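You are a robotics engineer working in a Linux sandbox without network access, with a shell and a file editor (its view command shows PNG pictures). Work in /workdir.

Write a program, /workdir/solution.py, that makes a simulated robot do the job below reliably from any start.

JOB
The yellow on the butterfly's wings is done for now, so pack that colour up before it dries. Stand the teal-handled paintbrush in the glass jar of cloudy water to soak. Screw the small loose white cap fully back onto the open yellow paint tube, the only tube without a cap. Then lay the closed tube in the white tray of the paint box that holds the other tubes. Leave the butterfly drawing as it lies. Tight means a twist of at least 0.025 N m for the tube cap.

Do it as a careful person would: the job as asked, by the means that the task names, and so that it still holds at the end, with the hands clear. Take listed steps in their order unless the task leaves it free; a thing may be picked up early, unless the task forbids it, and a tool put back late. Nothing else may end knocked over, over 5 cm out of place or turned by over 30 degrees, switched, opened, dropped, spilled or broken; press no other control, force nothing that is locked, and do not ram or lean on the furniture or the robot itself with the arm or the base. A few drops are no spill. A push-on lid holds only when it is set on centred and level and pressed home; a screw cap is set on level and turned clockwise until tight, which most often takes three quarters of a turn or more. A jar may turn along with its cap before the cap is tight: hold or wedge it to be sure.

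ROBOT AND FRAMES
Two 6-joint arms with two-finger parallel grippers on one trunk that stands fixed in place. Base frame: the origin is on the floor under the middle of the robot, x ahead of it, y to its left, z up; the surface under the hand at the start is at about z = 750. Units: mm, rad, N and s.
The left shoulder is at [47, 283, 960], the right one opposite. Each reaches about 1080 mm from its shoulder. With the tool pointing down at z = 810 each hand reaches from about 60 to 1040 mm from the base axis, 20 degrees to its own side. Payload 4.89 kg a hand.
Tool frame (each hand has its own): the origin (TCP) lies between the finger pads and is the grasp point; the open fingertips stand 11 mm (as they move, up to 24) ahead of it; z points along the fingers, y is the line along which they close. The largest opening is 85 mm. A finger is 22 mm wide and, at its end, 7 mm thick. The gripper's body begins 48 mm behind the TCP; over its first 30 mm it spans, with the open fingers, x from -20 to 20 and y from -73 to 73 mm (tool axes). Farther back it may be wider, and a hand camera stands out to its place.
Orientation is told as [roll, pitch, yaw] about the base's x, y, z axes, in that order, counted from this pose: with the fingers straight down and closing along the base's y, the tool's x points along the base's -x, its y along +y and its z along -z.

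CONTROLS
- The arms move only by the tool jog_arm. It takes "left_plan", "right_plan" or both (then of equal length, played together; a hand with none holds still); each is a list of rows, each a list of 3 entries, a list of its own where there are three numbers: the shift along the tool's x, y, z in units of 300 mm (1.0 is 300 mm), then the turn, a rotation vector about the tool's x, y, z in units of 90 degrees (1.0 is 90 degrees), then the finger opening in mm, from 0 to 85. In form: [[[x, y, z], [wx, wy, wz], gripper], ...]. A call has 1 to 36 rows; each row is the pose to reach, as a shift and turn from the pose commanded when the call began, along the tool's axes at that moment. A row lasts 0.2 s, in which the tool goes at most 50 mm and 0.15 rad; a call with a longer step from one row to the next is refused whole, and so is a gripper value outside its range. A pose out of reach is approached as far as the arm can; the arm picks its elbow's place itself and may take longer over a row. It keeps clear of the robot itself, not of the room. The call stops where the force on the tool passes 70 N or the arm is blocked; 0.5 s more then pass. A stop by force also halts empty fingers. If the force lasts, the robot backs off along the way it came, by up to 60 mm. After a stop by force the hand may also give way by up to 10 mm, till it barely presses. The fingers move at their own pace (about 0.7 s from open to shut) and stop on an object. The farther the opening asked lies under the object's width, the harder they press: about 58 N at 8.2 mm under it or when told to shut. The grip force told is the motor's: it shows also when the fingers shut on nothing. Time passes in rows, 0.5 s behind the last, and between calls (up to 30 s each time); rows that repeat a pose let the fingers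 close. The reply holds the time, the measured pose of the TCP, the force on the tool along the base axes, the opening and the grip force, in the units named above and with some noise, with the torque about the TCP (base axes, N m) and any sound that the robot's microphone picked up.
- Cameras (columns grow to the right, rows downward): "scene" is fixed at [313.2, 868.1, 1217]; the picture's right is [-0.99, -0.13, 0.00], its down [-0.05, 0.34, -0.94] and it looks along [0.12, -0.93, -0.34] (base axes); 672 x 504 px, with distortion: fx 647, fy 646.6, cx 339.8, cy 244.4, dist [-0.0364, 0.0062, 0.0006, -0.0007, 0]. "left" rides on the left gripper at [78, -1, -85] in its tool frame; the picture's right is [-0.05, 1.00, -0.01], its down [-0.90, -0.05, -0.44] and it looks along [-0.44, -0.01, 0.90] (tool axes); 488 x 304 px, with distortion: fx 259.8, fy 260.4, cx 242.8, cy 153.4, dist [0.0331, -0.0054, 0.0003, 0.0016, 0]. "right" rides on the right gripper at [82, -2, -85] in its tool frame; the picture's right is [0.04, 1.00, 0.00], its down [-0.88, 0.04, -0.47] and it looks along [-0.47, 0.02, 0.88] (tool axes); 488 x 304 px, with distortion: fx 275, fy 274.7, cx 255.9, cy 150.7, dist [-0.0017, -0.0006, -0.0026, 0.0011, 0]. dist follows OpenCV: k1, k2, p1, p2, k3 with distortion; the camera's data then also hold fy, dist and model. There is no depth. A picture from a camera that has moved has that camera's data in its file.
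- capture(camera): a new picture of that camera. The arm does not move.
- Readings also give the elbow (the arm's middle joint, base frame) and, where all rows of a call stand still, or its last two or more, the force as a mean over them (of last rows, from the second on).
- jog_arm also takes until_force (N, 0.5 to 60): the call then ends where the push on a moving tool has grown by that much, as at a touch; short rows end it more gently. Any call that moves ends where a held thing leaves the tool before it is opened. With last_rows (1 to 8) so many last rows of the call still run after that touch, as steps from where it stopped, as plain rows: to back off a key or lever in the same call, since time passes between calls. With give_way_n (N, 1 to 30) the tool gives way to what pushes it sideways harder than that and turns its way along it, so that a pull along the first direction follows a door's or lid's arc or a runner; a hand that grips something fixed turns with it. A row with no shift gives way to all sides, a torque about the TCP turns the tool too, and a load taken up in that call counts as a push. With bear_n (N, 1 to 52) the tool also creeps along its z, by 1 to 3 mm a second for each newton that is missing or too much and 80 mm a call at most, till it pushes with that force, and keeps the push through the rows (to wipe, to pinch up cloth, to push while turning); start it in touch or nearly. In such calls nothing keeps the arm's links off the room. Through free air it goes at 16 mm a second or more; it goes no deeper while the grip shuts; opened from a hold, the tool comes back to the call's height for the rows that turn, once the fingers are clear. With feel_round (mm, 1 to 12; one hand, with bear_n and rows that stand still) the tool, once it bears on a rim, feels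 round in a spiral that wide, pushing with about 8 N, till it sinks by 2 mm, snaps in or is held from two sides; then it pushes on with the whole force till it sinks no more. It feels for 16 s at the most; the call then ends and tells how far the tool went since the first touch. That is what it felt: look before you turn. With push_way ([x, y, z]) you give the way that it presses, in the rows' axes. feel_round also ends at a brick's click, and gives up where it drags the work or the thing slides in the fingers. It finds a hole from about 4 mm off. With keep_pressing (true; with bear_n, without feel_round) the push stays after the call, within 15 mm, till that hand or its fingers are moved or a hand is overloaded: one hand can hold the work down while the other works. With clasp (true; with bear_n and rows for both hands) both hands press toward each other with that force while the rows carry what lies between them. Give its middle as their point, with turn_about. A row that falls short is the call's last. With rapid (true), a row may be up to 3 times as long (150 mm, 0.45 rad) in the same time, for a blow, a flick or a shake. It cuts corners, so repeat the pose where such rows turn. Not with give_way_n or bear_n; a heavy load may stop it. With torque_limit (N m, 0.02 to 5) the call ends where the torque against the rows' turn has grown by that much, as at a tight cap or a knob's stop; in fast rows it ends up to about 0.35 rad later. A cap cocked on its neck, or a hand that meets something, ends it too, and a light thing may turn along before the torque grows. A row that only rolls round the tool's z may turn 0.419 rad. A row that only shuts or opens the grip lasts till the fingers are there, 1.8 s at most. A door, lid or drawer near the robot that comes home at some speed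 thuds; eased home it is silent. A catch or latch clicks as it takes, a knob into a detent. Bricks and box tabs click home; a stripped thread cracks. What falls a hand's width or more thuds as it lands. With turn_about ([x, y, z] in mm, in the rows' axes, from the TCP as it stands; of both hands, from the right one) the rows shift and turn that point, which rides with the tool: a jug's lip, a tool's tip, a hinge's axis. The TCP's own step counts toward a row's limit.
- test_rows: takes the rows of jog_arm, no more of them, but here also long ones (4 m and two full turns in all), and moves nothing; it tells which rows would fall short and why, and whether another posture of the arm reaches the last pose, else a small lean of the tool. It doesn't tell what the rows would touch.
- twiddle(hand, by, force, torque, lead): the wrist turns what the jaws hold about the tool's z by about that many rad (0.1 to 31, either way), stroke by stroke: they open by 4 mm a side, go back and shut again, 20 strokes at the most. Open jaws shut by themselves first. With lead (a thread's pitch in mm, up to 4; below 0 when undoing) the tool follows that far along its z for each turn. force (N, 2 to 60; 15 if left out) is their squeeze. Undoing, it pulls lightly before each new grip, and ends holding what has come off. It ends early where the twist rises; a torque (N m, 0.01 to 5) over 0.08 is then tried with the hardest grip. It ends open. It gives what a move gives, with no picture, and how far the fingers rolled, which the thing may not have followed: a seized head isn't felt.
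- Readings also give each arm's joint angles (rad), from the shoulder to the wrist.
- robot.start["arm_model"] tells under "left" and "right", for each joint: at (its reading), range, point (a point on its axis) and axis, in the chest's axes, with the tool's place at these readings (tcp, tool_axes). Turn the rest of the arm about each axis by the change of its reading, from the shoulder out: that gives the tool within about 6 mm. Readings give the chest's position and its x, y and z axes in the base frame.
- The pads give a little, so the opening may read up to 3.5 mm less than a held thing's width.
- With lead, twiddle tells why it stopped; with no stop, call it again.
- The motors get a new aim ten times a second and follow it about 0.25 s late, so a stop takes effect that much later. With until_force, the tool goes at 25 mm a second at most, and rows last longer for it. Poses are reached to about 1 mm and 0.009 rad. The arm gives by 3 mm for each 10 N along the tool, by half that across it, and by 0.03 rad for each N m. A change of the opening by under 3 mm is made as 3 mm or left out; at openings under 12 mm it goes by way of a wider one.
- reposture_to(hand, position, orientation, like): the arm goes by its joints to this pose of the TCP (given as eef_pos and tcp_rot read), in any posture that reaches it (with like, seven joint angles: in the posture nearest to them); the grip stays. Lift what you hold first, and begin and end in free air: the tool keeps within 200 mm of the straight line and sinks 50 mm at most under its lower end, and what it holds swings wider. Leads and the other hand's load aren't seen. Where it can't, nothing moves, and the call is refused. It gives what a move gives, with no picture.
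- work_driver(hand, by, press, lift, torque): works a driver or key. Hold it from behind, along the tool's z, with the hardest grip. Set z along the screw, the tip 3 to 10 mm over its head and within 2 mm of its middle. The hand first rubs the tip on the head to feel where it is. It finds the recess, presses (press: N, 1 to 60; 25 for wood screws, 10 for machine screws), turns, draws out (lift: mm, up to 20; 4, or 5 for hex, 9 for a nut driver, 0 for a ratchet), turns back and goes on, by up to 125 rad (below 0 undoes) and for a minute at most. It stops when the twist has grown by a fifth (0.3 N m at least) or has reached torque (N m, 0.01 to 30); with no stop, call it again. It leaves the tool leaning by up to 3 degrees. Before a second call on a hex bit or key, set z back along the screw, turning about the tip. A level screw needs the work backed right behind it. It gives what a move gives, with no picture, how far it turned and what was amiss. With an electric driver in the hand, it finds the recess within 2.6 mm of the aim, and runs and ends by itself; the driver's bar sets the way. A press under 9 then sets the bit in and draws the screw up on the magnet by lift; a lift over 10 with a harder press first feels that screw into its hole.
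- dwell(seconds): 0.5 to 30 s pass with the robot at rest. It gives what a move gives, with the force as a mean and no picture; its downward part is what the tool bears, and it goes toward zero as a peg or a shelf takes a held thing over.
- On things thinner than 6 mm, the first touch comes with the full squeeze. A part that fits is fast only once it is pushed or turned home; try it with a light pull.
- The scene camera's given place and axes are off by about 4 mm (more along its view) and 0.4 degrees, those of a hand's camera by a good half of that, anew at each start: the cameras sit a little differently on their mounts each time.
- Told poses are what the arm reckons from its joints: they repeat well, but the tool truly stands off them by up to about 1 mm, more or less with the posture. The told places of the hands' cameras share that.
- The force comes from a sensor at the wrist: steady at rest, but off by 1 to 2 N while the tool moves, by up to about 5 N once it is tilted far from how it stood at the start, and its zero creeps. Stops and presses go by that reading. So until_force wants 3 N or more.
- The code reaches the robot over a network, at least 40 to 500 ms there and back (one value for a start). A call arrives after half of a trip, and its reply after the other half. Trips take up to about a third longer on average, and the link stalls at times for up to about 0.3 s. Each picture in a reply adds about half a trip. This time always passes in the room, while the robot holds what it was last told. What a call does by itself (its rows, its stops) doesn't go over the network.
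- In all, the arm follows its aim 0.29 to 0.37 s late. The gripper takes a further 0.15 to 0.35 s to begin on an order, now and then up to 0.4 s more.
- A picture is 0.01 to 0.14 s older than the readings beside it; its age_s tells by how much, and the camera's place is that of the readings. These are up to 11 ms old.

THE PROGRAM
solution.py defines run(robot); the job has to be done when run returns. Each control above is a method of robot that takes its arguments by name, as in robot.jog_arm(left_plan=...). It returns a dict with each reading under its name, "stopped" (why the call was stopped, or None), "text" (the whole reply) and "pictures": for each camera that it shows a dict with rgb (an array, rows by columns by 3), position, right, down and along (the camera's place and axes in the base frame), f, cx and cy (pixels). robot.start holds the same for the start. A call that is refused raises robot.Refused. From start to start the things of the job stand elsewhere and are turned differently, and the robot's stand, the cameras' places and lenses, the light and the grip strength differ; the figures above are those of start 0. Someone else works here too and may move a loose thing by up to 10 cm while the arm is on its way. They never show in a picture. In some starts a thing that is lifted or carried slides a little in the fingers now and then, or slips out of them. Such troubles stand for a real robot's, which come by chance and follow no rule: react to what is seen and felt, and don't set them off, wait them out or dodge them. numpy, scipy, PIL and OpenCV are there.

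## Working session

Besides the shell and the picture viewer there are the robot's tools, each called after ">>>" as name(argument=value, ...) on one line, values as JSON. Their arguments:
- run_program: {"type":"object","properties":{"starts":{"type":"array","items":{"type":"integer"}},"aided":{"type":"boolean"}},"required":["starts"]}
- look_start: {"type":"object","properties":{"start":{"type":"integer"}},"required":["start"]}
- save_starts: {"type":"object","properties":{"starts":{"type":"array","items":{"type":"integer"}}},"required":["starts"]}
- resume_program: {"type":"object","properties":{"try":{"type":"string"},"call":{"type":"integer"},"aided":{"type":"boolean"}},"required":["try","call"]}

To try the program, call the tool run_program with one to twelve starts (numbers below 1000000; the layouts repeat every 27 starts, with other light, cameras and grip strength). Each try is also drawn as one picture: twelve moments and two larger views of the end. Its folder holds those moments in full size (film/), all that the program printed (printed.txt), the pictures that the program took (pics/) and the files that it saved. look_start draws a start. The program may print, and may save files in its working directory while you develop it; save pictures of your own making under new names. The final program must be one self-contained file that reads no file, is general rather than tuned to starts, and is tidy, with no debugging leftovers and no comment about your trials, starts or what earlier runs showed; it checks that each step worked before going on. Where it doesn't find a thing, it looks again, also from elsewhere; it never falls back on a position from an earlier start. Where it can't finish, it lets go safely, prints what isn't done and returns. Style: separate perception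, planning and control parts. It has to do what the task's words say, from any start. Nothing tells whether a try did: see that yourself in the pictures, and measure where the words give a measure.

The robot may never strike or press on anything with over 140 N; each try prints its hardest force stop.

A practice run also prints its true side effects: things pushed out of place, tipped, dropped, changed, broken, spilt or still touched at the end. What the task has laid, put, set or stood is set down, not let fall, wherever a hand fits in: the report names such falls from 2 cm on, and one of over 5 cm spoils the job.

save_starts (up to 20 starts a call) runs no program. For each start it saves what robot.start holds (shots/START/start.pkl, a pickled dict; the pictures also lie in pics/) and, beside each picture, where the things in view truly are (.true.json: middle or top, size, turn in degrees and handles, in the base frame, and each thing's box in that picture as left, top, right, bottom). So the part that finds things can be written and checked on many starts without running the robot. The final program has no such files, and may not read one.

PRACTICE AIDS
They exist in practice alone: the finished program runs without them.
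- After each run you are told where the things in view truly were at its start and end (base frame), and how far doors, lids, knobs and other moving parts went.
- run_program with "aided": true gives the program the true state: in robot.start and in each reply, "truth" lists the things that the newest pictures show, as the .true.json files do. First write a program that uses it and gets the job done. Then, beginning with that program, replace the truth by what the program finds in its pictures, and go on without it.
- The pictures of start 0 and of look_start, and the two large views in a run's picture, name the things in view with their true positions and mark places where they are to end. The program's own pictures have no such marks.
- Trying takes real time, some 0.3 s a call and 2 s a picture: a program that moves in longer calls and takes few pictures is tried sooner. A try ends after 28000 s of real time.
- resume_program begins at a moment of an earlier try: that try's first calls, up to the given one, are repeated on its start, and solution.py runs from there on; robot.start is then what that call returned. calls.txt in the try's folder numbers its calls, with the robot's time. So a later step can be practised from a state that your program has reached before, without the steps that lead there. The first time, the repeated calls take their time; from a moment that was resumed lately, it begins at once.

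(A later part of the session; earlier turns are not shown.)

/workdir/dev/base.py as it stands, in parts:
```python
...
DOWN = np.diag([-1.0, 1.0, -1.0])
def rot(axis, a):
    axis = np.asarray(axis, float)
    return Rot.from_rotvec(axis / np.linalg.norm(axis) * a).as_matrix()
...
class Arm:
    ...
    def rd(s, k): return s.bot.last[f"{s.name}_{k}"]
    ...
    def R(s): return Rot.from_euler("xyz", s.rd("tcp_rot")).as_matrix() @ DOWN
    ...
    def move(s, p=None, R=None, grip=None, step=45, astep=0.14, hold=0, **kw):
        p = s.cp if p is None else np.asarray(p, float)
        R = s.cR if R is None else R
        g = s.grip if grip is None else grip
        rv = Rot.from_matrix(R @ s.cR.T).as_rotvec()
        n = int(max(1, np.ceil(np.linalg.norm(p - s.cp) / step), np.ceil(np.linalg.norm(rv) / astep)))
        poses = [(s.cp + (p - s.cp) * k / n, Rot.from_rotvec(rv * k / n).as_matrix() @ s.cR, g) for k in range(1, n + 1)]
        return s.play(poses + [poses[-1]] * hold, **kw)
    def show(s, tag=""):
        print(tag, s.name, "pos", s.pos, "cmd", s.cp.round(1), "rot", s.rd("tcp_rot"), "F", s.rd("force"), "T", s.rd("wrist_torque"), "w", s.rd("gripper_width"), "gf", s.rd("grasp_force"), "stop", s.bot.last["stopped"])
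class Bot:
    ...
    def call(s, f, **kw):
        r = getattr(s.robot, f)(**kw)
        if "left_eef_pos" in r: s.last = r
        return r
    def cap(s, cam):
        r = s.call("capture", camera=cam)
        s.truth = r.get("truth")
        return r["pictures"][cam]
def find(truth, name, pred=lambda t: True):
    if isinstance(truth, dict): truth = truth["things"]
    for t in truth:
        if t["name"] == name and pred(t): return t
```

View /tmp/a.png

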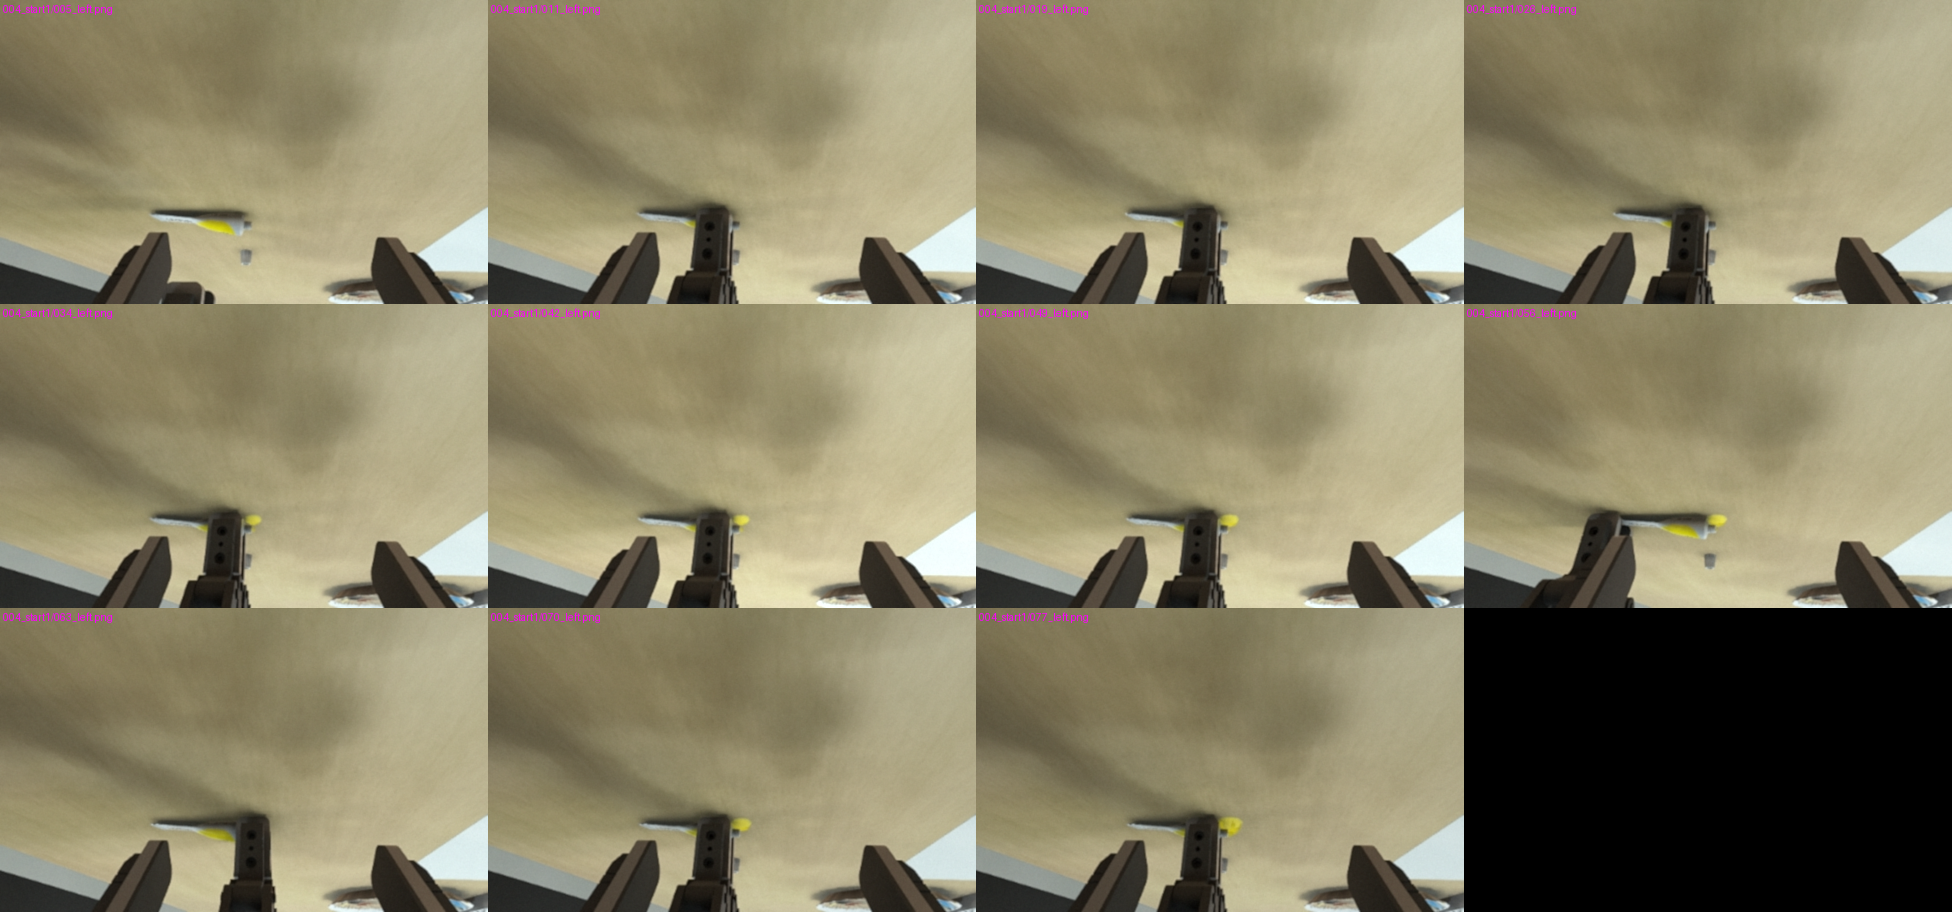

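```bash
cd /workdir; sed -n 5,42p runs/004_start1/calls.txt | tr '\n' ';'; cat dev/base.py > solution.py; cat >> solution.py <<'EOF'
def run(robot):
    b = Bot(robot); L, R = b.L, b.Rr
    def g(v, hold=0):
        t = b.last["clock"]
        r = R.move(grip=v, hold=hold); a = (R.rd("gripper_width"), R.rd("grasp_force")); dt = b.last["clock"] - t
        extra = [l for l in r["text"].split("\n") if not l.startswith(("left", "right", "chest", "clock"))]
        b.call("dwell", seconds=1); print(v, round(dt, 1), a, R.rd("gripper_width"), R.rd("grasp_force"), extra)
    for v in (26, 22, 19, 16, 15, 14, 13, 12.5, 20, 18, 17.5, 17, 16.5, 16, 14, 26, 24.4, 26, 24.6, 20, 16.9, 13.8, 10, 9, 8, 7, 6, 0, 26): g(v)
    t0 = robot.start["truth"]
    T = find(t0, "lemon yellow paint tube"); tube = np.array(T["centre"])
    table = find(t0, "water jar")["foot_top_z"][0]
    yaw = np.radians(T["yaw"] + 90); d = rot(Z, yaw) @ X
    Rg = rot(Z, yaw) @ DOWN
    tube[2] = table
    R.move(tube + [0, 0, 70], Rg, grip=26)
    R.move(tube + d * 17 + [0, 0, 25.5], step=15, hold=1)
    print("tube")
    for v in (20.1, 17, 20, 16, 20, 15, 19, 15, 22, 15, 26, 15, 35, 15, 18, 14.5, 26, 14.5, 17.5, 14, 26, 14, 17, 13.5, 26): g(v, 1)
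    R.move(tube + d * 50 + [0, 0, 50]); b.cap("right")
EOF
```

```text
5 8.5 s jog_arm;6 9.8 s jog_arm;7 11.1 s jog_arm;8 26.7 s dwell;9 26.9 s capture;10 28.2 s jog_arm;11 29.3 s jog_arm;12 30.4 s jog_arm;13 31.7 s jog_arm;14 47.3 s dwell;15 47.4 s capture;16 48.8 s jog_arm;17 49.9 s jog_arm;18 51.0 s jog_arm;19 52.3 s jog_arm;20 67.9 s dwell;21 68.0 s capture;22 69.3 s jog_arm;23 70.4 s jog_arm;24 71.7 s jog_arm;25 73.8 s jog_arm;26 89.4 s dwell;27 89.5 s capture;28 90.9 s jog_arm;29 92.0 s jog_arm;30 93.1 s jog_arm;31 94.6 s jog_arm;32 110.2 s dwell;33 110.3 s capture;34 111.7 s jog_arm;35 112.8 s jog_arm;36 114.1 s jog_arm;37 115.9 s jog_arm;38 131.5 s dwell;39 131.6 s capture;40 132.8 s jog_arm;41 134.5 s jog_arm;42 135.6 s jog_arm;
```

>>> run_program(starts=[1], aided=true)

```text
start 1: the program ran to its end; ended at 165 s after 112 calls; force stops 0; side effects: none; picture: runs/005_start1/film.png
truly, at the start (base frame, mm): teal paintbrush middle [487.0, 275.0, 745.0], turned 6.0 degrees; water jar middle [378.0, 449.0, 788.0], turned 40.0 degrees; lemon yellow paint tube middle [464.0, 20.0, 746.0], turned -86.0 degrees; moulded tube tray middle [896.0, -243.0, 749.0], turned -85.0 degrees; butterfly drawing middle [798.0, -20.0, 742.0], its own corners [[641.0, 73.0, 743.0], [658.0, -136.0, 743.0], [954.0, -112.0, 743.0], [937.0, 97.0, 743.0]], 100% lying open; tube cap middle [492.0, -73.0, 748.0], turned -48.0 degrees; eraser middle [656.0, 251.0, 747.0], turned -71.0 degrees; colour test sheet middle [648.0, 368.0, 742.0], its own corners [[531.0, 420.0, 743.0], [560.0, 275.0, 743.0], [766.0, 316.0, 743.0], [737.0, 461.0, 743.0]], 100% lying open; paint-stained palette middle [706.0, -268.0, 750.0], turned -119.0 degrees
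truly, at the end (base frame, mm): teal paintbrush middle [487.0, 275.0, 745.0], turned 6.0 degrees; water jar middle [378.0, 449.0, 788.0], turned 40.0 degrees; lemon yellow paint tube middle [464.0, 20.0, 747.0], turned -87.0 degrees; moulded tube tray middle [896.0, -243.0, 749.0], turned -85.0 degrees; butterfly drawing middle [798.0, -20.0, 742.0], its own corners [[641.0, 73.0, 743.0], [658.0, -136.0, 743.0], [954.0, -112.0, 743.0], [937.0, 97.0, 743.0]], 100% lying open; tube cap middle [492.0, -73.0, 748.0], turned -48.0 degrees; sketching pencil middle [699.0, 182.0, 745.0], turned -90.0 degrees; eraser middle [656.0, 251.0, 747.0], turned -71.0 degrees; paint-stained palette middle [706.0, -268.0, 750.0], turned -119.0 degrees; tube cap middle [815.0, -178.0, 751.0], turned 95.0 degrees; colour test sheet middle [648.0, 368.0, 742.0], its own corners [[531.0, 420.0, 743.0], [560.0, 275.0, 743.0], [766.0, 316.0, 743.0], [737.0, 461.0, 743.0]], 100% lying open; tube cap middle [815.0, -195.0, 751.0], turned 95.0 degrees; tube cap middle [816.0, -212.0, 751.0], turned 95.0 degrees; crimson lake paint tube middle [851.0, -175.0, 751.0], turned 95.0 degrees; tube cap middle [818.0, -229.0, 751.0], turned 95.0 degrees; scarlet lake paint tube middle [851.0, -192.0, 751.0], turned 95.0 degrees
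26 1.5 (26.0, 0.7) 26.0 0.1 []
22 1.5 (22.0, 0.4) 22.0 0.0 []
19 1.5 (18.9, 0.1) 18.9 0.0 []
16 1.5 (16.0, 0.4) 16.0 0.1 []
15 0.9 (16.0, 0.1) 16.0 0.7 []
14 1.5 (12.7, 0.1) 12.7 0.3 []
13 0.9 (12.7, 0.0) 12.7 0.1 []
12.5 0.9 (12.7, 0.0) 12.7 0.1 []
20 1.3 (20.0, 0.2) 19.6 0.1 []
18 1.5 (16.8, 0.4) 16.8 0.0 []
17.5 0.9 (16.8, 0.0) 16.8 0.6 []
17 0.9 (16.8, 0.1) 16.8 0.0 []
16.5 0.9 (16.8, 0.0) 16.8 0.5 []
16 0.9 (16.8, 0.0) 16.8 0.1 []
14 1.5 (14.0, 0.0) 14.0 0.3 []
26 1.4 (26.0, 0.6) 26.0 0.4 []
24.4 0.9 (26.0, 0.5) 26.0 0.0 []
26 0.9 (26.0, 0.1) 26.0 0.0 []
24.6 0.9 (26.0, 0.0) 26.0 0.0 []
20 1.2 (20.0, 0.0) 20.0 0.3 []
16.9 1.5 (16.8, 0.1) 16.8 0.1 []
13.8 1.6 (14.0, 0.6) 13.7 0.0 []
10 1.5 (9.6, 0.4) 9.6 0.0 []
9 0.9 (9.6, 0.1) 9.6 0.2 []
8 0.9 (9.6, 0.0) 9.6 0.0 []
7 1.5 (7.5, 0.0) 7.5 0.5 []
6 0.9 (7.5, 0.1) 7.5 0.1 []
0 1.3 (0.0, 74.9) 0.0 74.9 []
26 1.5 (26.0, 0.1) 26.0 0.2 []
tube
20.1 1.5 (20.0, 0.1) 20.0 0.0 []
17 1.1 (16.8, 0.0) 16.8 0.0 []
20 1.1 (20.0, 0.4) 20.0 0.0 []
16 1.3 (16.4, 1.3) 16.4 1.1 []
20 1.7 (20.0, 0.1) 20.0 0.0 []
15 1.8 (20.0, 1.2) 16.0 4.4 ['stopped in row 2 (right hand): the held thing left the tool; the commanded pose is now the measured one']
19 1.7 (19.6, 0.0) 19.6 0.6 []
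15 1.5 (16.0, 5.4) 16.0 5.1 []
22 1.5 (22.4, 0.0) 22.0 0.1 []
15 1.5 (15.2, 14.6) 15.2 14.0 []
26 1.5 (26.4, 0.0) 26.4 0.5 []
15 2.0 (15.6, 3.7) 15.6 4.2 ['stopped in row 2 (right hand): the held thing left the tool; the commanded pose is now the measured one']
35 1.7 (34.8, 0.0) 35.2 0.0 []
15 1.5 (15.6, 2.6) 15.6 2.3 []
18 1.7 (18.5, 0.1) 18.5 0.0 []
14.5 1.7 (15.2, 4.6) 15.2 5.8 []
26 1.5 (25.6, 0.0) 26.0 0.1 []
14.5 1.7 (14.8, 11.7) 14.8 13.0 []
17.5 1.7 (17.9, 0.3) 17.9 0.1 []
14 1.1 (15.2, 6.3) 15.2 6.9 []
26 1.5 (25.6, 0.0) 25.6 0.0 []
14 1.9 (15.2, 7.8) 15.2 7.2 []
17 1.7 (17.6, 0.1) 17.2 0.0 []
13.5 1.5 (15.2, 8.7) 15.2 8.7 []
26 1.5 (26.4, 0.0) 26.4 0.0 []
```

```bash
cd /workdir; cat dev/base.py > solution.py; cat >> solution.py <<'EOF'
def run(robot):
    b = Bot(robot); L, R = b.L, b.Rr
    t0 = robot.start["truth"]
    T = find(t0, "lemon yellow paint tube"); tube = np.array(T["centre"])
    table = find(t0, "water jar")["foot_top_z"][0]
    yaw = np.radians(T["yaw"] + 90); d = rot(Z, yaw) @ X
    Rg = rot(Z, yaw) @ DOWN
    tube[2] = table
    L.move(tube + d * 45 + [0, 50, 200], rot(X, -0.75) @ rot(Z, -np.pi / 2) @ DOWN)
    L.move(tube + d * 45 + [0, 50, 22])
    R.move(tube + [0, 0, 70], Rg, grip=26)
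    R.move(tube + d * 17 + [0, 0, 25.5], step=15, hold=1)
    out = []
    for v in np.arange(17.0, 14.0, -0.3):
        R.move(grip=v + 3.4); t = b.last["clock"]; R.move(grip=v); dt = b.last["clock"] - t
        a = (R.rd("gripper_width"), R.rd("grasp_force"), bool(b.last["stopped"]))
        b.call("dwell", seconds=10); print(round(v, 1), round(dt, 1), a, R.rd("gripper_width"), R.rd("grasp_force"))
        b.cap("left")
EOF
```

```text
(no output)
```

>>> run_program(starts=[1,2], aided=true)

```text
start 1: the program ran to its end; ended at 146 s after 44 calls; force stops 0; side effects: tube lemon yellow is still touched; picture: runs/006_start1/film.png
truly, at the start (base frame, mm): teal paintbrush middle [487.0, 275.0, 745.0], turned 6.0 degrees; water jar middle [378.0, 449.0, 788.0], turned 40.0 degrees; lemon yellow paint tube middle [464.0, 20.0, 746.0], turned -86.0 degrees; moulded tube tray middle [896.0, -243.0, 749.0], turned -85.0 degrees; butterfly drawing middle [798.0, -20.0, 742.0], its own corners [[641.0, 73.0, 743.0], [658.0, -136.0, 743.0], [954.0, -112.0, 743.0], [937.0, 97.0, 743.0]], 100% lying open; tube cap middle [492.0, -73.0, 748.0], turned -48.0 degrees; eraser middle [656.0, 251.0, 747.0], turned -71.0 degrees; colour test sheet middle [648.0, 368.0, 742.0], its own corners [[531.0, 420.0, 743.0], [560.0, 275.0, 743.0], [766.0, 316.0, 743.0], [737.0, 461.0, 743.0]], 100% lying open; paint-stained palette middle [706.0, -268.0, 750.0], turned -119.0 degrees
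truly, at the end (base frame, mm): teal paintbrush middle [487.0, 275.0, 745.0], turned 6.0 degrees; water jar middle [378.0, 449.0, 788.0], turned 40.0 degrees; lemon yellow paint tube middle [464.0, 21.0, 747.0], turned -88.0 degrees; moulded tube tray middle [896.0, -243.0, 749.0], turned -85.0 degrees; butterfly drawing middle [798.0, -20.0, 742.0], its own corners [[641.0, 73.0, 743.0], [658.0, -136.0, 743.0], [954.0, -112.0, 743.0], [937.0, 97.0, 743.0]], 100% lying open; tube cap middle [492.0, -73.0, 748.0], turned -48.0 degrees; sketching pencil middle [699.0, 182.0, 745.0], turned -90.0 degrees; eraser middle [656.0, 251.0, 747.0], turned -71.0 degrees; colour test sheet middle [648.0, 368.0, 742.0], its own corners [[531.0, 420.0, 743.0], [560.0, 275.0, 743.0], [766.0, 316.0, 743.0], [737.0, 461.0, 743.0]], 100% lying open; paint-stained palette middle [706.0, -268.0, 750.0], turned -119.0 degrees; crimson lake paint tube middle [851.0, -175.0, 751.0], turned 95.0 degrees; scarlet lake paint tube middle [851.0, -192.0, 751.0], turned 95.0 degrees; burnt sienna paint tube middle [853.0, -209.0, 751.0], turned 95.0 degrees; vermilion paint tube middle [855.0, -226.0, 751.0], turned 95.0 degrees
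17.0 1.5 (16.8, 0.3, False) 16.8 0.0
16.7 1.5 (16.8, 0.1, False) 16.8 0.0
16.4 1.5 (16.8, 0.1, False) 16.8 0.0
16.1 1.5 (16.4, 1.5, False) 16.4 1.6
15.8 1.5 (16.4, 1.3, False) 16.4 1.4
15.5 1.5 (16.0, 3.9, False) 16.0 4.2
15.2 1.5 (16.0, 2.2, False) 16.0 2.3
14.9 1.2 (16.0, 4.8, False) 16.0 4.6
14.6 1.6 (15.6, 6.9, False) 15.6 6.6
14.3 1.5 (15.6, 8.7, False) 15.6 8.5

start 2: the program ran to its end; ended at 169 s after 44 calls; force stops 0; side effects: tube lemon yellow is still touched; picture: runs/006_start2/film.png
truly, at the start (base frame, mm): teal paintbrush middle [491.0, 249.0, 754.0], turned 3.0 degrees; water jar middle [365.0, 330.0, 797.0], turned 100.0 degrees; lemon yellow paint tube middle [452.0, -3.0, 756.0], turned -89.0 degrees; moulded tube tray middle [868.0, -293.0, 758.0], turned -89.0 degrees; butterfly drawing middle [783.0, -64.0, 751.0], its own corners [[632.0, 38.0, 752.0], [637.0, -172.0, 752.0], [934.0, -166.0, 752.0], [929.0, 44.0, 752.0]], 100% lying open; tube cap middle [458.0, -102.0, 757.0], turned -45.0 degrees; paint-stained palette middle [677.0, -315.0, 759.0], turned -63.0 degrees; tube cap middle [791.0, -223.0, 760.0], turned 91.0 degrees; tube cap middle [790.0, -240.0, 760.0], turned 91.0 degrees; tube cap middle [790.0, -257.0, 760.0], turned 91.0 degrees; eraser middle [543.0, 175.0, 756.0], turned -64.0 degrees; tube cap middle [791.0, -274.0, 760.0], turned 91.0 degrees; tube cap middle [791.0, -291.0, 760.0], turned 91.0 degrees; crimson lake paint tube middle [827.0, -222.0, 760.0], turned 91.0 degrees; scarlet lake paint tube middle [826.0, -239.0, 760.0], turned 91.0 degrees; tube cap middle [792.0, -308.0, 760.0], turned 91.0 degrees
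truly, at the end (base frame, mm): teal paintbrush middle [491.0, 249.0, 754.0], turned 3.0 degrees; lemon yellow paint tube middle [452.0, -4.0, 756.0], turned -88.0 degrees; moulded tube tray middle [868.0, -293.0, 758.0], turned -89.0 degrees; butterfly drawing middle [783.0, -64.0, 751.0], its own corners [[632.0, 38.0, 752.0], [637.0, -172.0, 752.0], [934.0, -166.0, 752.0], [929.0, 44.0, 752.0]], 100% lying open; tube cap middle [458.0, -102.0, 757.0], turned -45.0 degrees; eraser middle [543.0, 175.0, 756.0], turned -64.0 degrees; sketching pencil middle [697.0, 144.0, 754.0], turned -93.0 degrees; colour test sheet middle [658.0, 332.0, 751.0], its own corners [[544.0, 392.0, 752.0], [564.0, 245.0, 752.0], [772.0, 273.0, 752.0], [752.0, 420.0, 752.0]], 100% lying open; paint-stained palette middle [677.0, -315.0, 759.0], turned -63.0 degrees; tube cap middle [791.0, -223.0, 760.0], turned 91.0 degrees; tube cap middle [790.0, -240.0, 760.0], turned 91.0 degrees; tube cap middle [790.0, -257.0, 760.0], turned 91.0 degrees; crimson lake paint tube middle [827.0, -222.0, 760.0], turned 91.0 degrees; tube cap middle [791.0, -274.0, 760.0], turned 91.0 degrees; scarlet lake paint tube middle [826.0, -239.0, 760.0], turned 91.0 degrees; tube cap middle [791.0, -291.0, 760.0], turned 91.0 degrees
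17.0 2.0 (16.8, 0.2, False) 16.8 0.0
16.7 2.0 (16.8, 0.0, False) 16.8 0.1
16.4 2.0 (16.8, 0.1, False) 16.8 0.0
16.1 2.1 (16.4, 0.5, False) 16.4 1.1
15.8 2.1 (16.4, 0.7, False) 16.4 0.5
15.5 2.0 (16.0, 2.8, False) 16.0 3.1
15.2 2.1 (16.0, 2.2, False) 16.0 1.8
14.9 2.0 (16.0, 4.7, False) 16.0 4.2
14.6 2.1 (15.6, 6.6, False) 15.6 6.1
14.3 2.1 (15.6, 7.4, False) 15.6 7.3
```

```bash
cd /workdir; python3 -c "
from PIL import Image
import glob
W=Image.new('RGB',(1600,640))
for r,d in enumerate(['006_start1','006_start2']):
    fs=sorted(glob.glob(f'runs/{d}/pics/*_left.png'))[1:]
    for k,f in enumerate([fs[0],fs[5],fs[8],fs[9]]):
        W.paste(Image.open(f).crop((190,160,290,260)).resize((320,320),Image.BICUBIC),(320*k,320*r))
W.paste(Image.open(sorted(glob.glob('runs/005_start1/pics/*_right.png'))[-1]).crop((170,30,330,190)).resize((320,320),Image.BICUBIC),(1280,0))
W.save('/tmp/a.png')"
```

```text
(no output)
```

View /tmp/a.png

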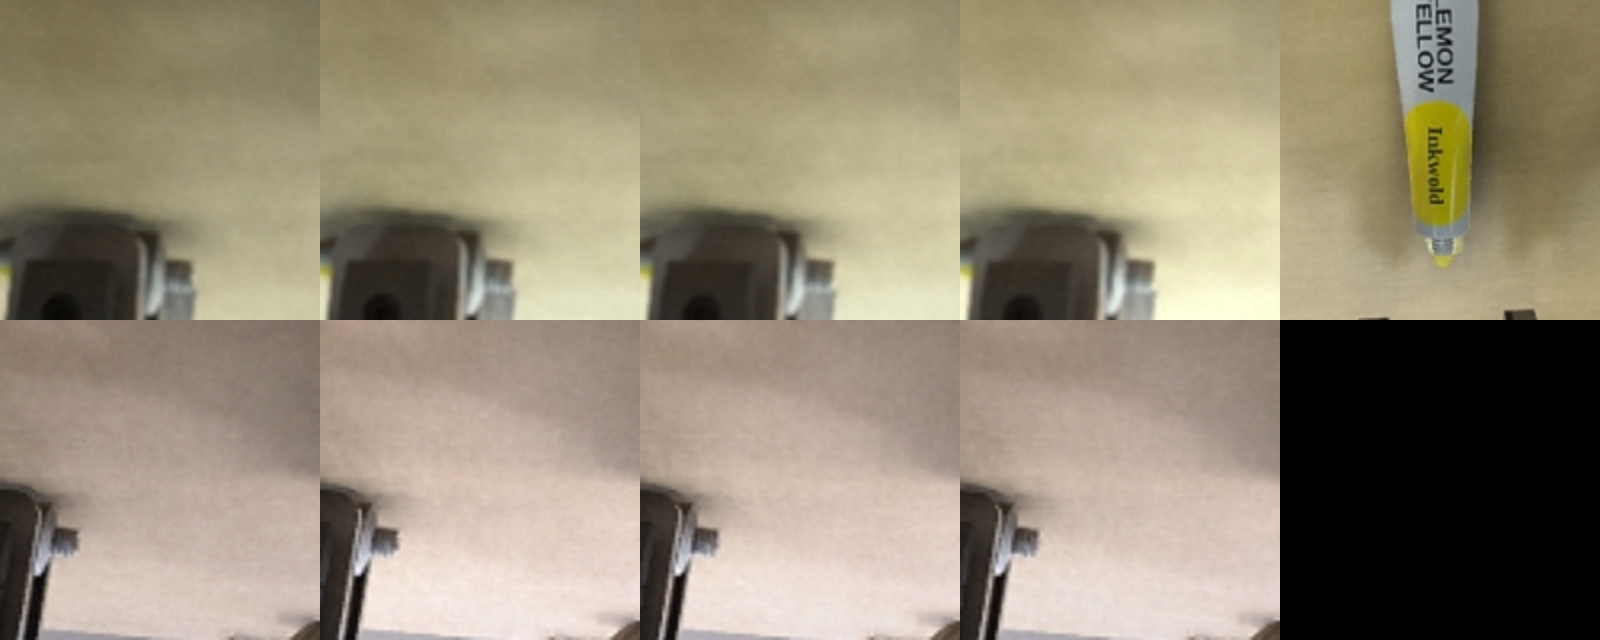

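```bash
cd /workdir; cat >> dev/base.py <<'EOF'
def settle(A, p, Rm, n=3, tol=0.15):
    p = np.asarray(p, float)
    for _ in range(n):
        e = p - A.pos; dR = Rm @ A.R.T
        if np.linalg.norm(e) < tol and Rot.from_matrix(dR).magnitude() < 0.003: break
        A.move(A.cp + e, dR @ A.cR, hold=1)
        print("   settle", (p - A.pos).round(2), Rot.from_matrix(Rm @ A.R.T).as_rotvec().round(4))
def extra(r): return [l for l in r["text"].split("\n") if not l.startswith(("left_", "right_", "chest", "clock", "left joints", "right joints"))]
EOF
cat dev/base.py > solution.py; cat >> solution.py <<'EOF'
def run(robot):
    b = Bot(robot); L, R = b.L, b.Rr
    t0 = robot.start["truth"]
    T = find(t0, "lemon yellow paint tube"); tube = np.array(T["centre"])
    C = find(t0, "tube cap", lambda t: t["tilt"] < 45); cap = np.array(C["centre"]); table = C["foot_top_z"][0]
    yaw = np.radians(T["yaw"] + 90); d = rot(Z, yaw) @ X
    Rg = rot(Z, yaw) @ DOWN
    tube[2] = table
    R.move(tube + [0, 0, 70], Rg, grip=26)
    R.move(tube + d * 16 + [0, 0, 25.5], step=15, hold=1)
    for v in np.arange(16.0, 13.0, -0.4):
        R.move(grip=v + 3.4); R.move(grip=v); print(round(v, 1), R.rd("gripper_width"), R.rd("grasp_force"))
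        if R.rd("grasp_force") > 5.5: break
    R.move(R.cp + [0, 0, 50]); R.show("lift")
    a = np.radians(58)
    Rw = rot(X, a) @ rot(Z, np.pi / 2) @ DOWN
    W = np.array([480, -190, table + 80.])
    R.move(W, Rw); R.show("park"); b.cap("right")
    L.move([cap[0], cap[1] + 50, table + 200], DOWN, grip=30)
    for k in (-1, 1, 0):
        L.move([cap[0], cap[1], table + 40], rot(Z, k * 1.3) @ DOWN, hold=1); b.cap("left")
    L.move([cap[0], cap[1], table + 27], DOWN, step=10, hold=1); settle(L, L.cp, DOWN)
    for g in (14, 8):
        L.move(grip=g); L.show(f"g{g}")
    L.move(L.cp + [0, 0, 60]); L.show("lift"); b.cap("left")
    n = R.R @ [-np.cos(0.09), 0, -np.sin(0.09)]
    neck = R.pos + R.R @ [-19, 0, 17.8]
    print("neck", neck, n)
    Rl = rot(X, a + 0.09 - np.pi / 2) @ DOWN
    L.move(neck + n * 70, Rl); L.show()
    for k in (-1, 0, 1):
        L.move(neck + n * 42, R=Rl @ rot(Z, k * np.pi / 2), hold=1); settle(L, L.cp, L.cR); L.show(f"roll{k}")
        b.cap("left"); b.cap("right")
EOF
```

```text
(no output)
```

>>> run_program(starts=[1], aided=true)

```text
start 1: the program ran to its end; ended at 64 s after 47 calls; force stops 0; side effects: tube lemon yellow is still touched; tube lemon yellow/cap is still touched; picture: runs/007_start1/film.png
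truly, at the start (base frame, mm): teal paintbrush middle [487.0, 275.0, 745.0], turned 6.0 degrees; water jar middle [378.0, 449.0, 788.0], turned 40.0 degrees; lemon yellow paint tube middle [464.0, 20.0, 746.0], turned -86.0 degrees; moulded tube tray middle [896.0, -243.0, 749.0], turned -85.0 degrees; butterfly drawing middle [798.0, -20.0, 742.0], its own corners [[641.0, 73.0, 743.0], [658.0, -136.0, 743.0], [954.0, -112.0, 743.0], [937.0, 97.0, 743.0]], 100% lying open; tube cap middle [492.0, -73.0, 748.0], turned -48.0 degrees; eraser middle [656.0, 251.0, 747.0], turned -71.0 degrees; colour test sheet middle [648.0, 368.0, 742.0], its own corners [[531.0, 420.0, 743.0], [560.0, 275.0, 743.0], [766.0, 316.0, 743.0], [737.0, 461.0, 743.0]], 100% lying open; paint-stained palette middle [706.0, -268.0, 750.0], turned -119.0 degrees
truly, at the end (base frame, mm): teal paintbrush middle [487.0, 275.0, 745.0], turned 6.0 degrees; water jar middle [378.0, 449.0, 788.0], turned 40.0 degrees; lemon yellow paint tube middle [480.0, -180.0, 797.0], turned 7.0 degrees; moulded tube tray middle [896.0, -243.0, 749.0], turned -85.0 degrees; butterfly drawing middle [798.0, -20.0, 742.0], its own corners [[641.0, 73.0, 743.0], [658.0, -136.0, 743.0], [954.0, -112.0, 743.0], [937.0, 97.0, 743.0]], 100% lying open; tube cap middle [480.0, -154.0, 848.0], turned -140.0 degrees; paint-stained palette middle [706.0, -268.0, 750.0], turned -119.0 degrees; mixing dish middle [713.0, -439.0, 752.0], turned -36.0 degrees; scarlet lake paint tube middle [851.0, -192.0, 751.0], turned 95.0 degrees; crimson lake paint tube middle [851.0, -175.0, 751.0], turned 95.0 degrees; burnt sienna paint tube middle [853.0, -209.0, 751.0], turned 95.0 degrees; orange paint tube middle [856.0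, -243.0, 751.0], turned 95.0 degrees; vermilion paint tube middle [855.0, -226.0, 751.0], turned 95.0 degrees; burnt umber paint tube middle [858.0, -260.0, 751.0], turned 95.0 degrees; mauve paint tube middle [859.0, -277.0, 751.0], turned 95.0 degrees; ivory black paint tube middle [860.0, -294.0, 751.0], turned 95.0 degrees
16.0 16.4 1.5
15.6 16.4 1.4
15.2 16.0 3.7
14.8 16.0 6.3
lift right pos [479.8  21.1 817.9] cmd [480.   21.1 817.5] rot [0.002, 0.002, 0.066] F [0.0, -0.2, -0.3] T [0.04, -0.01, 0.01] w 16.0 gf 5.6 stop None
park right pos [ 479.5 -189.8  821.8] cmd [ 480. -190.  822.] rot [-0.002, -1.014, 1.571] F [0.3, 1.9, 0.3] T [-0.14, -0.05, 0.06] w 16.0 gf 6.2 stop None
   settle [ 0.   0.9 -0.1] [-0.002  0.002 -0.001]
   settle [ 0.1 -0.3 -0.1] [ 0.    -0.007 -0.002]
   settle [ 0.2 -0.4  0.8] [ 0.007  0.003 -0.002]
g14 left pos [491.8 -72.6 768.3] cmd [492.3 -72.9 768.6] rot [-0.007, -0.002, -0.007] F [-0.2, -0.5, 0.0] T [0.04, -0.03, 0.01] w 14.4 gf 0.2 stop None
g8 left pos [491.8 -72.6 768.3] cmd [492.3 -72.9 768.6] rot [-0.007, -0.002, -0.007] F [0.0, -0.3, 0.0] T [0.0, 0.0, 0.02] w 10.4 gf 48.3 stop None
lift left pos [492.1 -72.8 828.9] cmd [492.3 -72.9 828.6] rot [-0.009, -0.003, -0.007] F [0.6, -0.4, -0.3] T [0.03, 0.06, -0.02] w 10.4 gf 47.9 stop None
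neck [ 479.7452177  -164.52771535  828.24785985] [8.13205123e-04 4.52703957e-01 8.91660511e-01]
 left pos [ 479.6 -133.   891.6] cmd [ 479.8 -132.8  890.7] rot [-0.466, 0.003, 0.001] F [0.5, -0.9, -1.1] T [0.02, 0.08, -0.03] w 10.4 gf 48.4 stop None
   settle [-0.92  0.09  0.2 ] [-0.0055  0.0018 -0.0011]
   settle [0.18 0.09 0.3 ] [ 0.0045 -0.0062 -0.    ]
   settle [0.28 0.19 0.3 ] [0.0025 0.0018 0.0009]
roll-1 left pos [ 479.5 -145.7  865.4] cmd [ 479.6 -145.4  866. ] rot [-0.002, 0.471, 1.569] F [0.1, -0.9, -1.0] T [0.01, 0.02, 0.04] w 10.4 gf 48.5 stop None
   settle [-0.62 -0.01 -0.  ] [0.0015 0.005  0.004 ]
   settle [ 0.48 -0.51  0.1 ] [ 0.0025 -0.003   0.003 ]
   settle [-0.72  0.39 -0.1 ] [-0.0065  0.003  -0.005 ]
roll0 left pos [ 480.5 -145.9  865.8] cmd [ 480.  -145.8  866. ] rot [-0.462, -0.003, 0.005] F [0.4, -1.1, -0.9] T [0.05, 0.06, 0.02] w 10.4 gf 48.2 stop None
   settle [-0.42  0.79 -0.6 ] [-0.0045  0.      0.0032]
   settle [ 0.68 -0.51  0.5 ] [ 0.0045 -0.      0.0032]
   settle [-0.32 -0.21 -0.8 ] [-0.0045 -0.0009 -0.0053]
roll1 left pos [ 480.1 -145.3  866.5] cmd [ 479.8 -145.6  866.2] rot [-0.001, -0.464, -1.565] F [0.5, -0.8, -1.2] T [-0.02, 0.06, 0.0] w 10.4 gf 48.2 stop None
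```

```bash
cd /workdir; ls runs/007_start1/pics/*.png | xargs -n1 basename | tr '\n' ' '; python3 -c "
from PIL import Image
import glob
W=Image.new('RGB',(1800,900))
fs=sorted(glob.glob('runs/007_start1/pics/*_left.png'))
gs=sorted(glob.glob('runs/007_start1/pics/*_right.png'))
for k,f in enumerate(fs[-4:]):
    W.paste(Image.open(f).crop((215,145,325,255)).resize((450,450),Image.BICUBIC),(450*k,0))
for k,f in enumerate(gs[-4:]):
    W.paste(Image.open(f).crop((150,94,360,304)).resize((450,450),Image.BICUBIC),(450*k,450))
W.save('/tmp/a.png')"
```

```text
000_left.png 000_right.png 000_scene.png 016_right.png 020_left.png 023_left.png 025_left.png 035_left.png 042_left.png 043_right.png 049_left.png 050_right.png 056_left.png 057_right.png 
```

View /tmp/a.png

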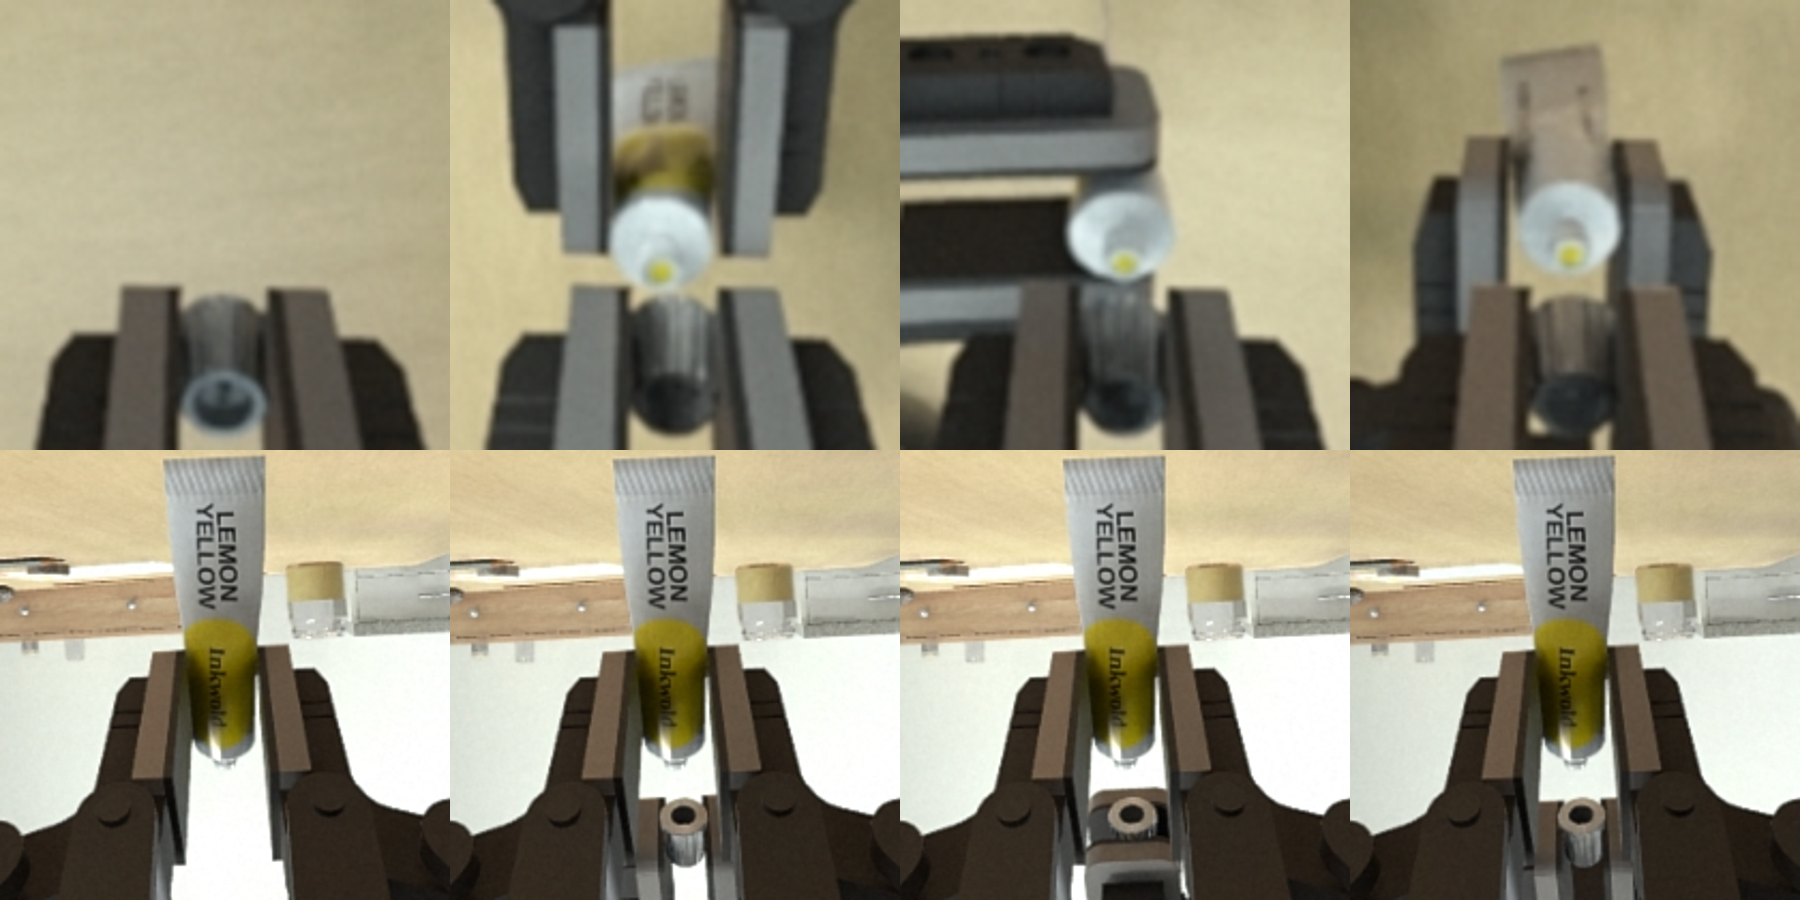

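```bash
cd /workdir; cat >> dev/base.py <<'EOF'
from scipy.optimize import least_squares
def project(pic, P, shift=0):
    A = np.array([pic["right"], pic["down"], pic["along"]])
    q = (np.atleast_2d(P) - pic["position"] - shift) @ A.T
    x, y = q[:, 0] / q[:, 2], q[:, 1] / q[:, 2]
    k1, k2, p1, p2, k3 = pic["dist"]; r2 = x * x + y * y; g = 1 + r2 * (k1 + r2 * (k2 + r2 * k3))
    return np.c_[pic["f"] * (x * g + 2 * p1 * x * y + p2 * (r2 + 2 * x * x)) + pic["cx"], pic["fy"] * (y * g + p1 * (r2 + 2 * y * y) + 2 * p2 * x * y) + pic["cy"]]
def spot(ch, uv, rad, r_in, r_out):
    g = cv2.GaussianBlur(ch.astype(np.float32), (0, 0), 1.0)
    best = None
    th = np.linspace(0, 2 * np.pi, 16, endpoint=False)
    u0, v0 = np.round(uv).astype(int)
    U, V = np.meshgrid(np.arange(u0 - rad, u0 + rad + 1), np.arange(v0 - rad, v0 + rad + 1))
    U, V = U.astype(np.float32), V.astype(np.float32)
    ring = np.max([cv2.remap(g, U + np.float32(r_out * np.cos(t)), V + np.float32(r_out * np.sin(t)), 1) for t in th], 0)
    sc = cv2.remap(g, U, V, 1) - ring
    i = np.unravel_index(sc.argmax(), sc.shape); c = np.array([U[i], V[i]])
    for _ in range(3):
        w = np.clip(cv2.remap(g, U, V, 1) - ring[i], 0, None) * (np.hypot(U - c[0], V - c[1]) < r_out)
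        c = np.array([(w * U).sum(), (w * V).sum()]) / w.sum()
    return c, sc[i]
def measure(b, neck, n, Rl):
    L, R = b.L, b.Rr
    obs, obs2 = [], []
    for k, h in ((1, 44), (0, 44), (0, 60), (-1, 44), (-1.6, 44)):
        L.move(neck + n * h, R=Rl @ rot(Z, k * np.pi / 2), hold=1)
        pic = b.cap("left"); f = pic["rgb"].astype(float)
        c, s = spot((f[..., 0] + f[..., 1]) / 2 - f[..., 2], project(pic, neck)[0], 14, 3, 5.5)
        obs.append((pic, L.R, c))
        pic = b.cap("right")
        c2, s2 = spot(-pic["rgb"].mean(2), project(pic, L.pos + L.R @ [0, 0, 26.5])[0], 12, 3, 7.5)
        obs2.append((pic, L.pos, L.R, c2)); print(k, c.round(1), round(s), c2.round(1), round(s2))
    f1 = least_squares(lambda x: np.r_[np.ravel([project(p, x[:3], Rm @ x[3:])[0] - c for p, Rm, c in obs]), x[3:] * 0.15], np.r_[neck, 0, 0, 0])
    f2 = least_squares(lambda x: np.r_[np.ravel([project(p, q + Rm @ [x[0], x[1], 26.5], x[2:])[0] - c for p, q, Rm, c in obs2]), x[2:] * 0.15], np.zeros(5))
    print("neck", f1.x.round(2), f1.fun.round(2)); print("cap", f2.x.round(2), f2.fun.round(2))
    return f1.x[:3], f2.x[:2]
EOF
cat dev/base.py > solution.py; cat >> solution.py <<'EOF'
def run(robot):
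    b = Bot(robot); L, R = b.L, b.Rr
    a = np.radians(58)
    n = R.R @ [-np.cos(0.09), 0, -np.sin(0.09)]
    neck = R.pos + R.R @ [-19, 0, 17.8]
    Rl = rot(X, a + 0.09 - np.pi / 2) @ DOWN
    for s in (0, 0, 0.01, 0.01, 0.05, 0.05, 0.2, 0.2, 0.2, 0.5, 0.5, 0.5, 1, 1):
        L.move(L.cp + n * s); print(s, (L.pos - L.cp).round(2), Rot.from_matrix(L.R @ L.cR.T).as_rotvec().round(3))
    neck, off = measure(b, neck, n, Rl)
    def st(tag):
        m = L.pos + L.R @ [off[0], off[1], 26.5]
        print(tag, "mouth-neck", (Rl.T @ (m - neck)).round(2), "F", (Rl.T @ L.rd("force")).round(1), "Tz", round(float(n @ L.rd("wrist_torque")), 3), "RF", (Rl.T @ R.rd("force")).round(1), R.rd("gripper_width"), R.rd("grasp_force"), extra(b.last))
    L.move(neck + n * 3 - L.cR @ [off[0], off[1], 26.5], hold=2); st("above")
    b.cap("right")
    for i in range(9):
        L.move(L.cp - n * 0.8, hold=2); st("down")
    b.cap("right"); b.cap("left")
EOF
```

```text
(no output)
```

>>> resume_program(try="007_start1", call=45, aided=true)

```text
start 1: the program ran to its end; ended at 104 s after 42 calls; force stops 0; side effects: tube lemon yellow is still touched; picture: runs/008_start1/film.png
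truly, at the start (base frame, mm): teal paintbrush middle [487.0, 275.0, 745.0], turned 6.0 degrees; water jar middle [378.0, 449.0, 788.0], turned 40.0 degrees; lemon yellow paint tube middle [464.0, 20.0, 746.0], turned -86.0 degrees; moulded tube tray middle [896.0, -243.0, 749.0], turned -85.0 degrees; butterfly drawing middle [798.0, -20.0, 742.0], its own corners [[641.0, 73.0, 743.0], [658.0, -136.0, 743.0], [954.0, -112.0, 743.0], [937.0, 97.0, 743.0]], 100% lying open; tube cap middle [492.0, -73.0, 748.0], turned -48.0 degrees; eraser middle [656.0, 251.0, 747.0], turned -71.0 degrees; colour test sheet middle [648.0, 368.0, 742.0], its own corners [[531.0, 420.0, 743.0], [560.0, 275.0, 743.0], [766.0, 316.0, 743.0], [737.0, 461.0, 743.0]], 100% lying open; paint-stained palette middle [706.0, -268.0, 750.0], turned -119.0 degrees
truly, at the end (base frame, mm): teal paintbrush middle [487.0, 275.0, 745.0], turned 6.0 degrees; water jar middle [378.0, 449.0, 788.0], turned 40.0 degrees; lemon yellow paint tube middle [480.0, -180.0, 797.0], turned 8.0 degrees; moulded tube tray middle [896.0, -243.0, 749.0], turned -85.0 degrees; butterfly drawing middle [798.0, -20.0, 742.0], its own corners [[641.0, 73.0, 743.0], [658.0, -136.0, 743.0], [954.0, -112.0, 743.0], [937.0, 97.0, 743.0]], 100% lying open; tube cap middle [448.0, -53.0, 748.0], turned -13.0 degrees; paint-stained palette middle [706.0, -268.0, 750.0], turned -119.0 degrees; mixing dish middle [713.0, -439.0, 752.0], turned -36.0 degrees; scarlet lake paint tube middle [851.0, -192.0, 751.0], turned 95.0 degrees; crimson lake paint tube middle [851.0, -175.0, 751.0], turned 95.0 degrees; burnt sienna paint tube middle [853.0, -209.0, 751.0], turned 95.0 degrees; orange paint tube middle [856.0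, -243.0, 751.0], turned 95.0 degrees; vermilion paint tube middle [855.0, -226.0, 751.0], turned 95.0 degrees; burnt umber paint tube middle [858.0, -260.0, 751.0], turned 95.0 degrees; mauve paint tube middle [859.0, -277.0, 751.0], turned 95.0 degrees; ivory black paint tube middle [860.0, -294.0, 751.0], turned 95.0 degrees
0 [-0.1  0.   0.1] [ 0.    -0.002  0.001]
0 [-0.1  0.   0.1] [ 0.    -0.002  0.001]
0.01 [-0.1  -0.    0.09] [0. 0. 0.]
0.01 [-0.1  -0.01  0.08] [ 0.    -0.002  0.001]
0.05 [-0.1  -0.03  0.04] [0. 0. 0.]
0.05 [-0.1  -0.05 -0.01] [ 0.    -0.002  0.001]
0.2 [-0.1  -0.15 -0.19] [ 0.    -0.002  0.001]
0.2 [-0.1  -0.24 -0.36] [0. 0. 0.]
0.2 [-0.1  -0.33 -0.54] [0. 0. 0.]
0.5 [-0.   -0.65 -0.09] [ 0.    -0.002  0.001]
0.5 [-0.1  -0.88 -0.53] [ 0.    -0.002  0.001]
0.5 [-0.1  -0.01  0.22] [ 0.    -0.002  0.001]
1 [-0.1  -0.46 -0.67] [ 0.    -0.002  0.001]
1 [-0.2  -0.71 -0.56] [ 0.    -0.002  0.001]
1 [268.8 204.9] 51 [265.3 255. ] -1
0 [269.6 207.9] 94 [264.  258.2] -2
0 [268.3 192.6] 81 [250.8 294.7] 10
-1 [266.8 209.1] 50 [266.3 252.3] 0
-1.6 [267.7 207. ] 81 [250.4 261. ] 0
neck [ 4.8059e+02 -1.6455e+02  8.2660e+02 -8.0000e-02  2.0900e+00 -1.0000e-02] [ 0.06 -0.27 -0.14 -0.07 -0.11  0.1  -0.09  0.3   0.29 -0.04 -0.01  0.31
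 -0.  ]
cap [-0.16 -0.66  3.22 43.58 16.14] [-3.65  3.46 -4.83  0.63 11.03 -4.7  -8.23  5.77  6.41 -5.38  0.48  6.54
  2.42]
above mouth-neck [-0.49  0.37 -2.9 ] F [-0.4 -0.4  1.1] Tz 0.054 RF [ 0.1  0.8 -0.5] 16.0 6.2 []
down mouth-neck [-0.69  1.   -1.88] F [-0.7 -0.4  1.1] Tz 0.041 RF [-0.1  1.2 -0.9] 16.0 5.4 []
down mouth-neck [-0.69  0.96 -1.97] F [-0.8 -0.6  0.9] Tz 0.036 RF [ 0.2  1.2 -0.5] 16.0 5.4 []
down mouth-neck [-0.99  0.29 -0.62] F [-0.5 -0.5  0.7] Tz 0.05 RF [ 0.2  1.1 -0.5] 16.0 5.6 []
down mouth-neck [-0.79  0.92  0.18] F [-0.3 -0.9  0.8] Tz 0.058 RF [-0.1  1.5 -0.5] 16.0 5.6 []
down mouth-neck [-0.79  0.92  0.18] F [-0.5 -1.1  1. ] Tz 0.05 RF [ 0.1  1.2 -0.6] 16.0 6.3 []
down mouth-neck [-1.19  0.44  1.44] F [-0.4 -0.7  1.1] Tz 0.067 RF [ 0.   1.2 -0.7] 16.0 5.9 []
down mouth-neck [-0.99  0.89  2.33] F [-0.5 -0.8  1.3] Tz 0.05 RF [ 0.   1.3 -0.7] 16.0 5.6 []
down mouth-neck [-1.19  1.34  3.22] F [-0.3 -0.9  0.7] Tz 0.049 RF [ 0.1  1.  -0.6] 16.0 6.0 []
down mouth-neck [-1.29  0.36  3.94] F [ 0.1 -0.5  1.2] Tz 0.067 RF [ 0.1  1.  -0.9] 16.0 6.0 []
```

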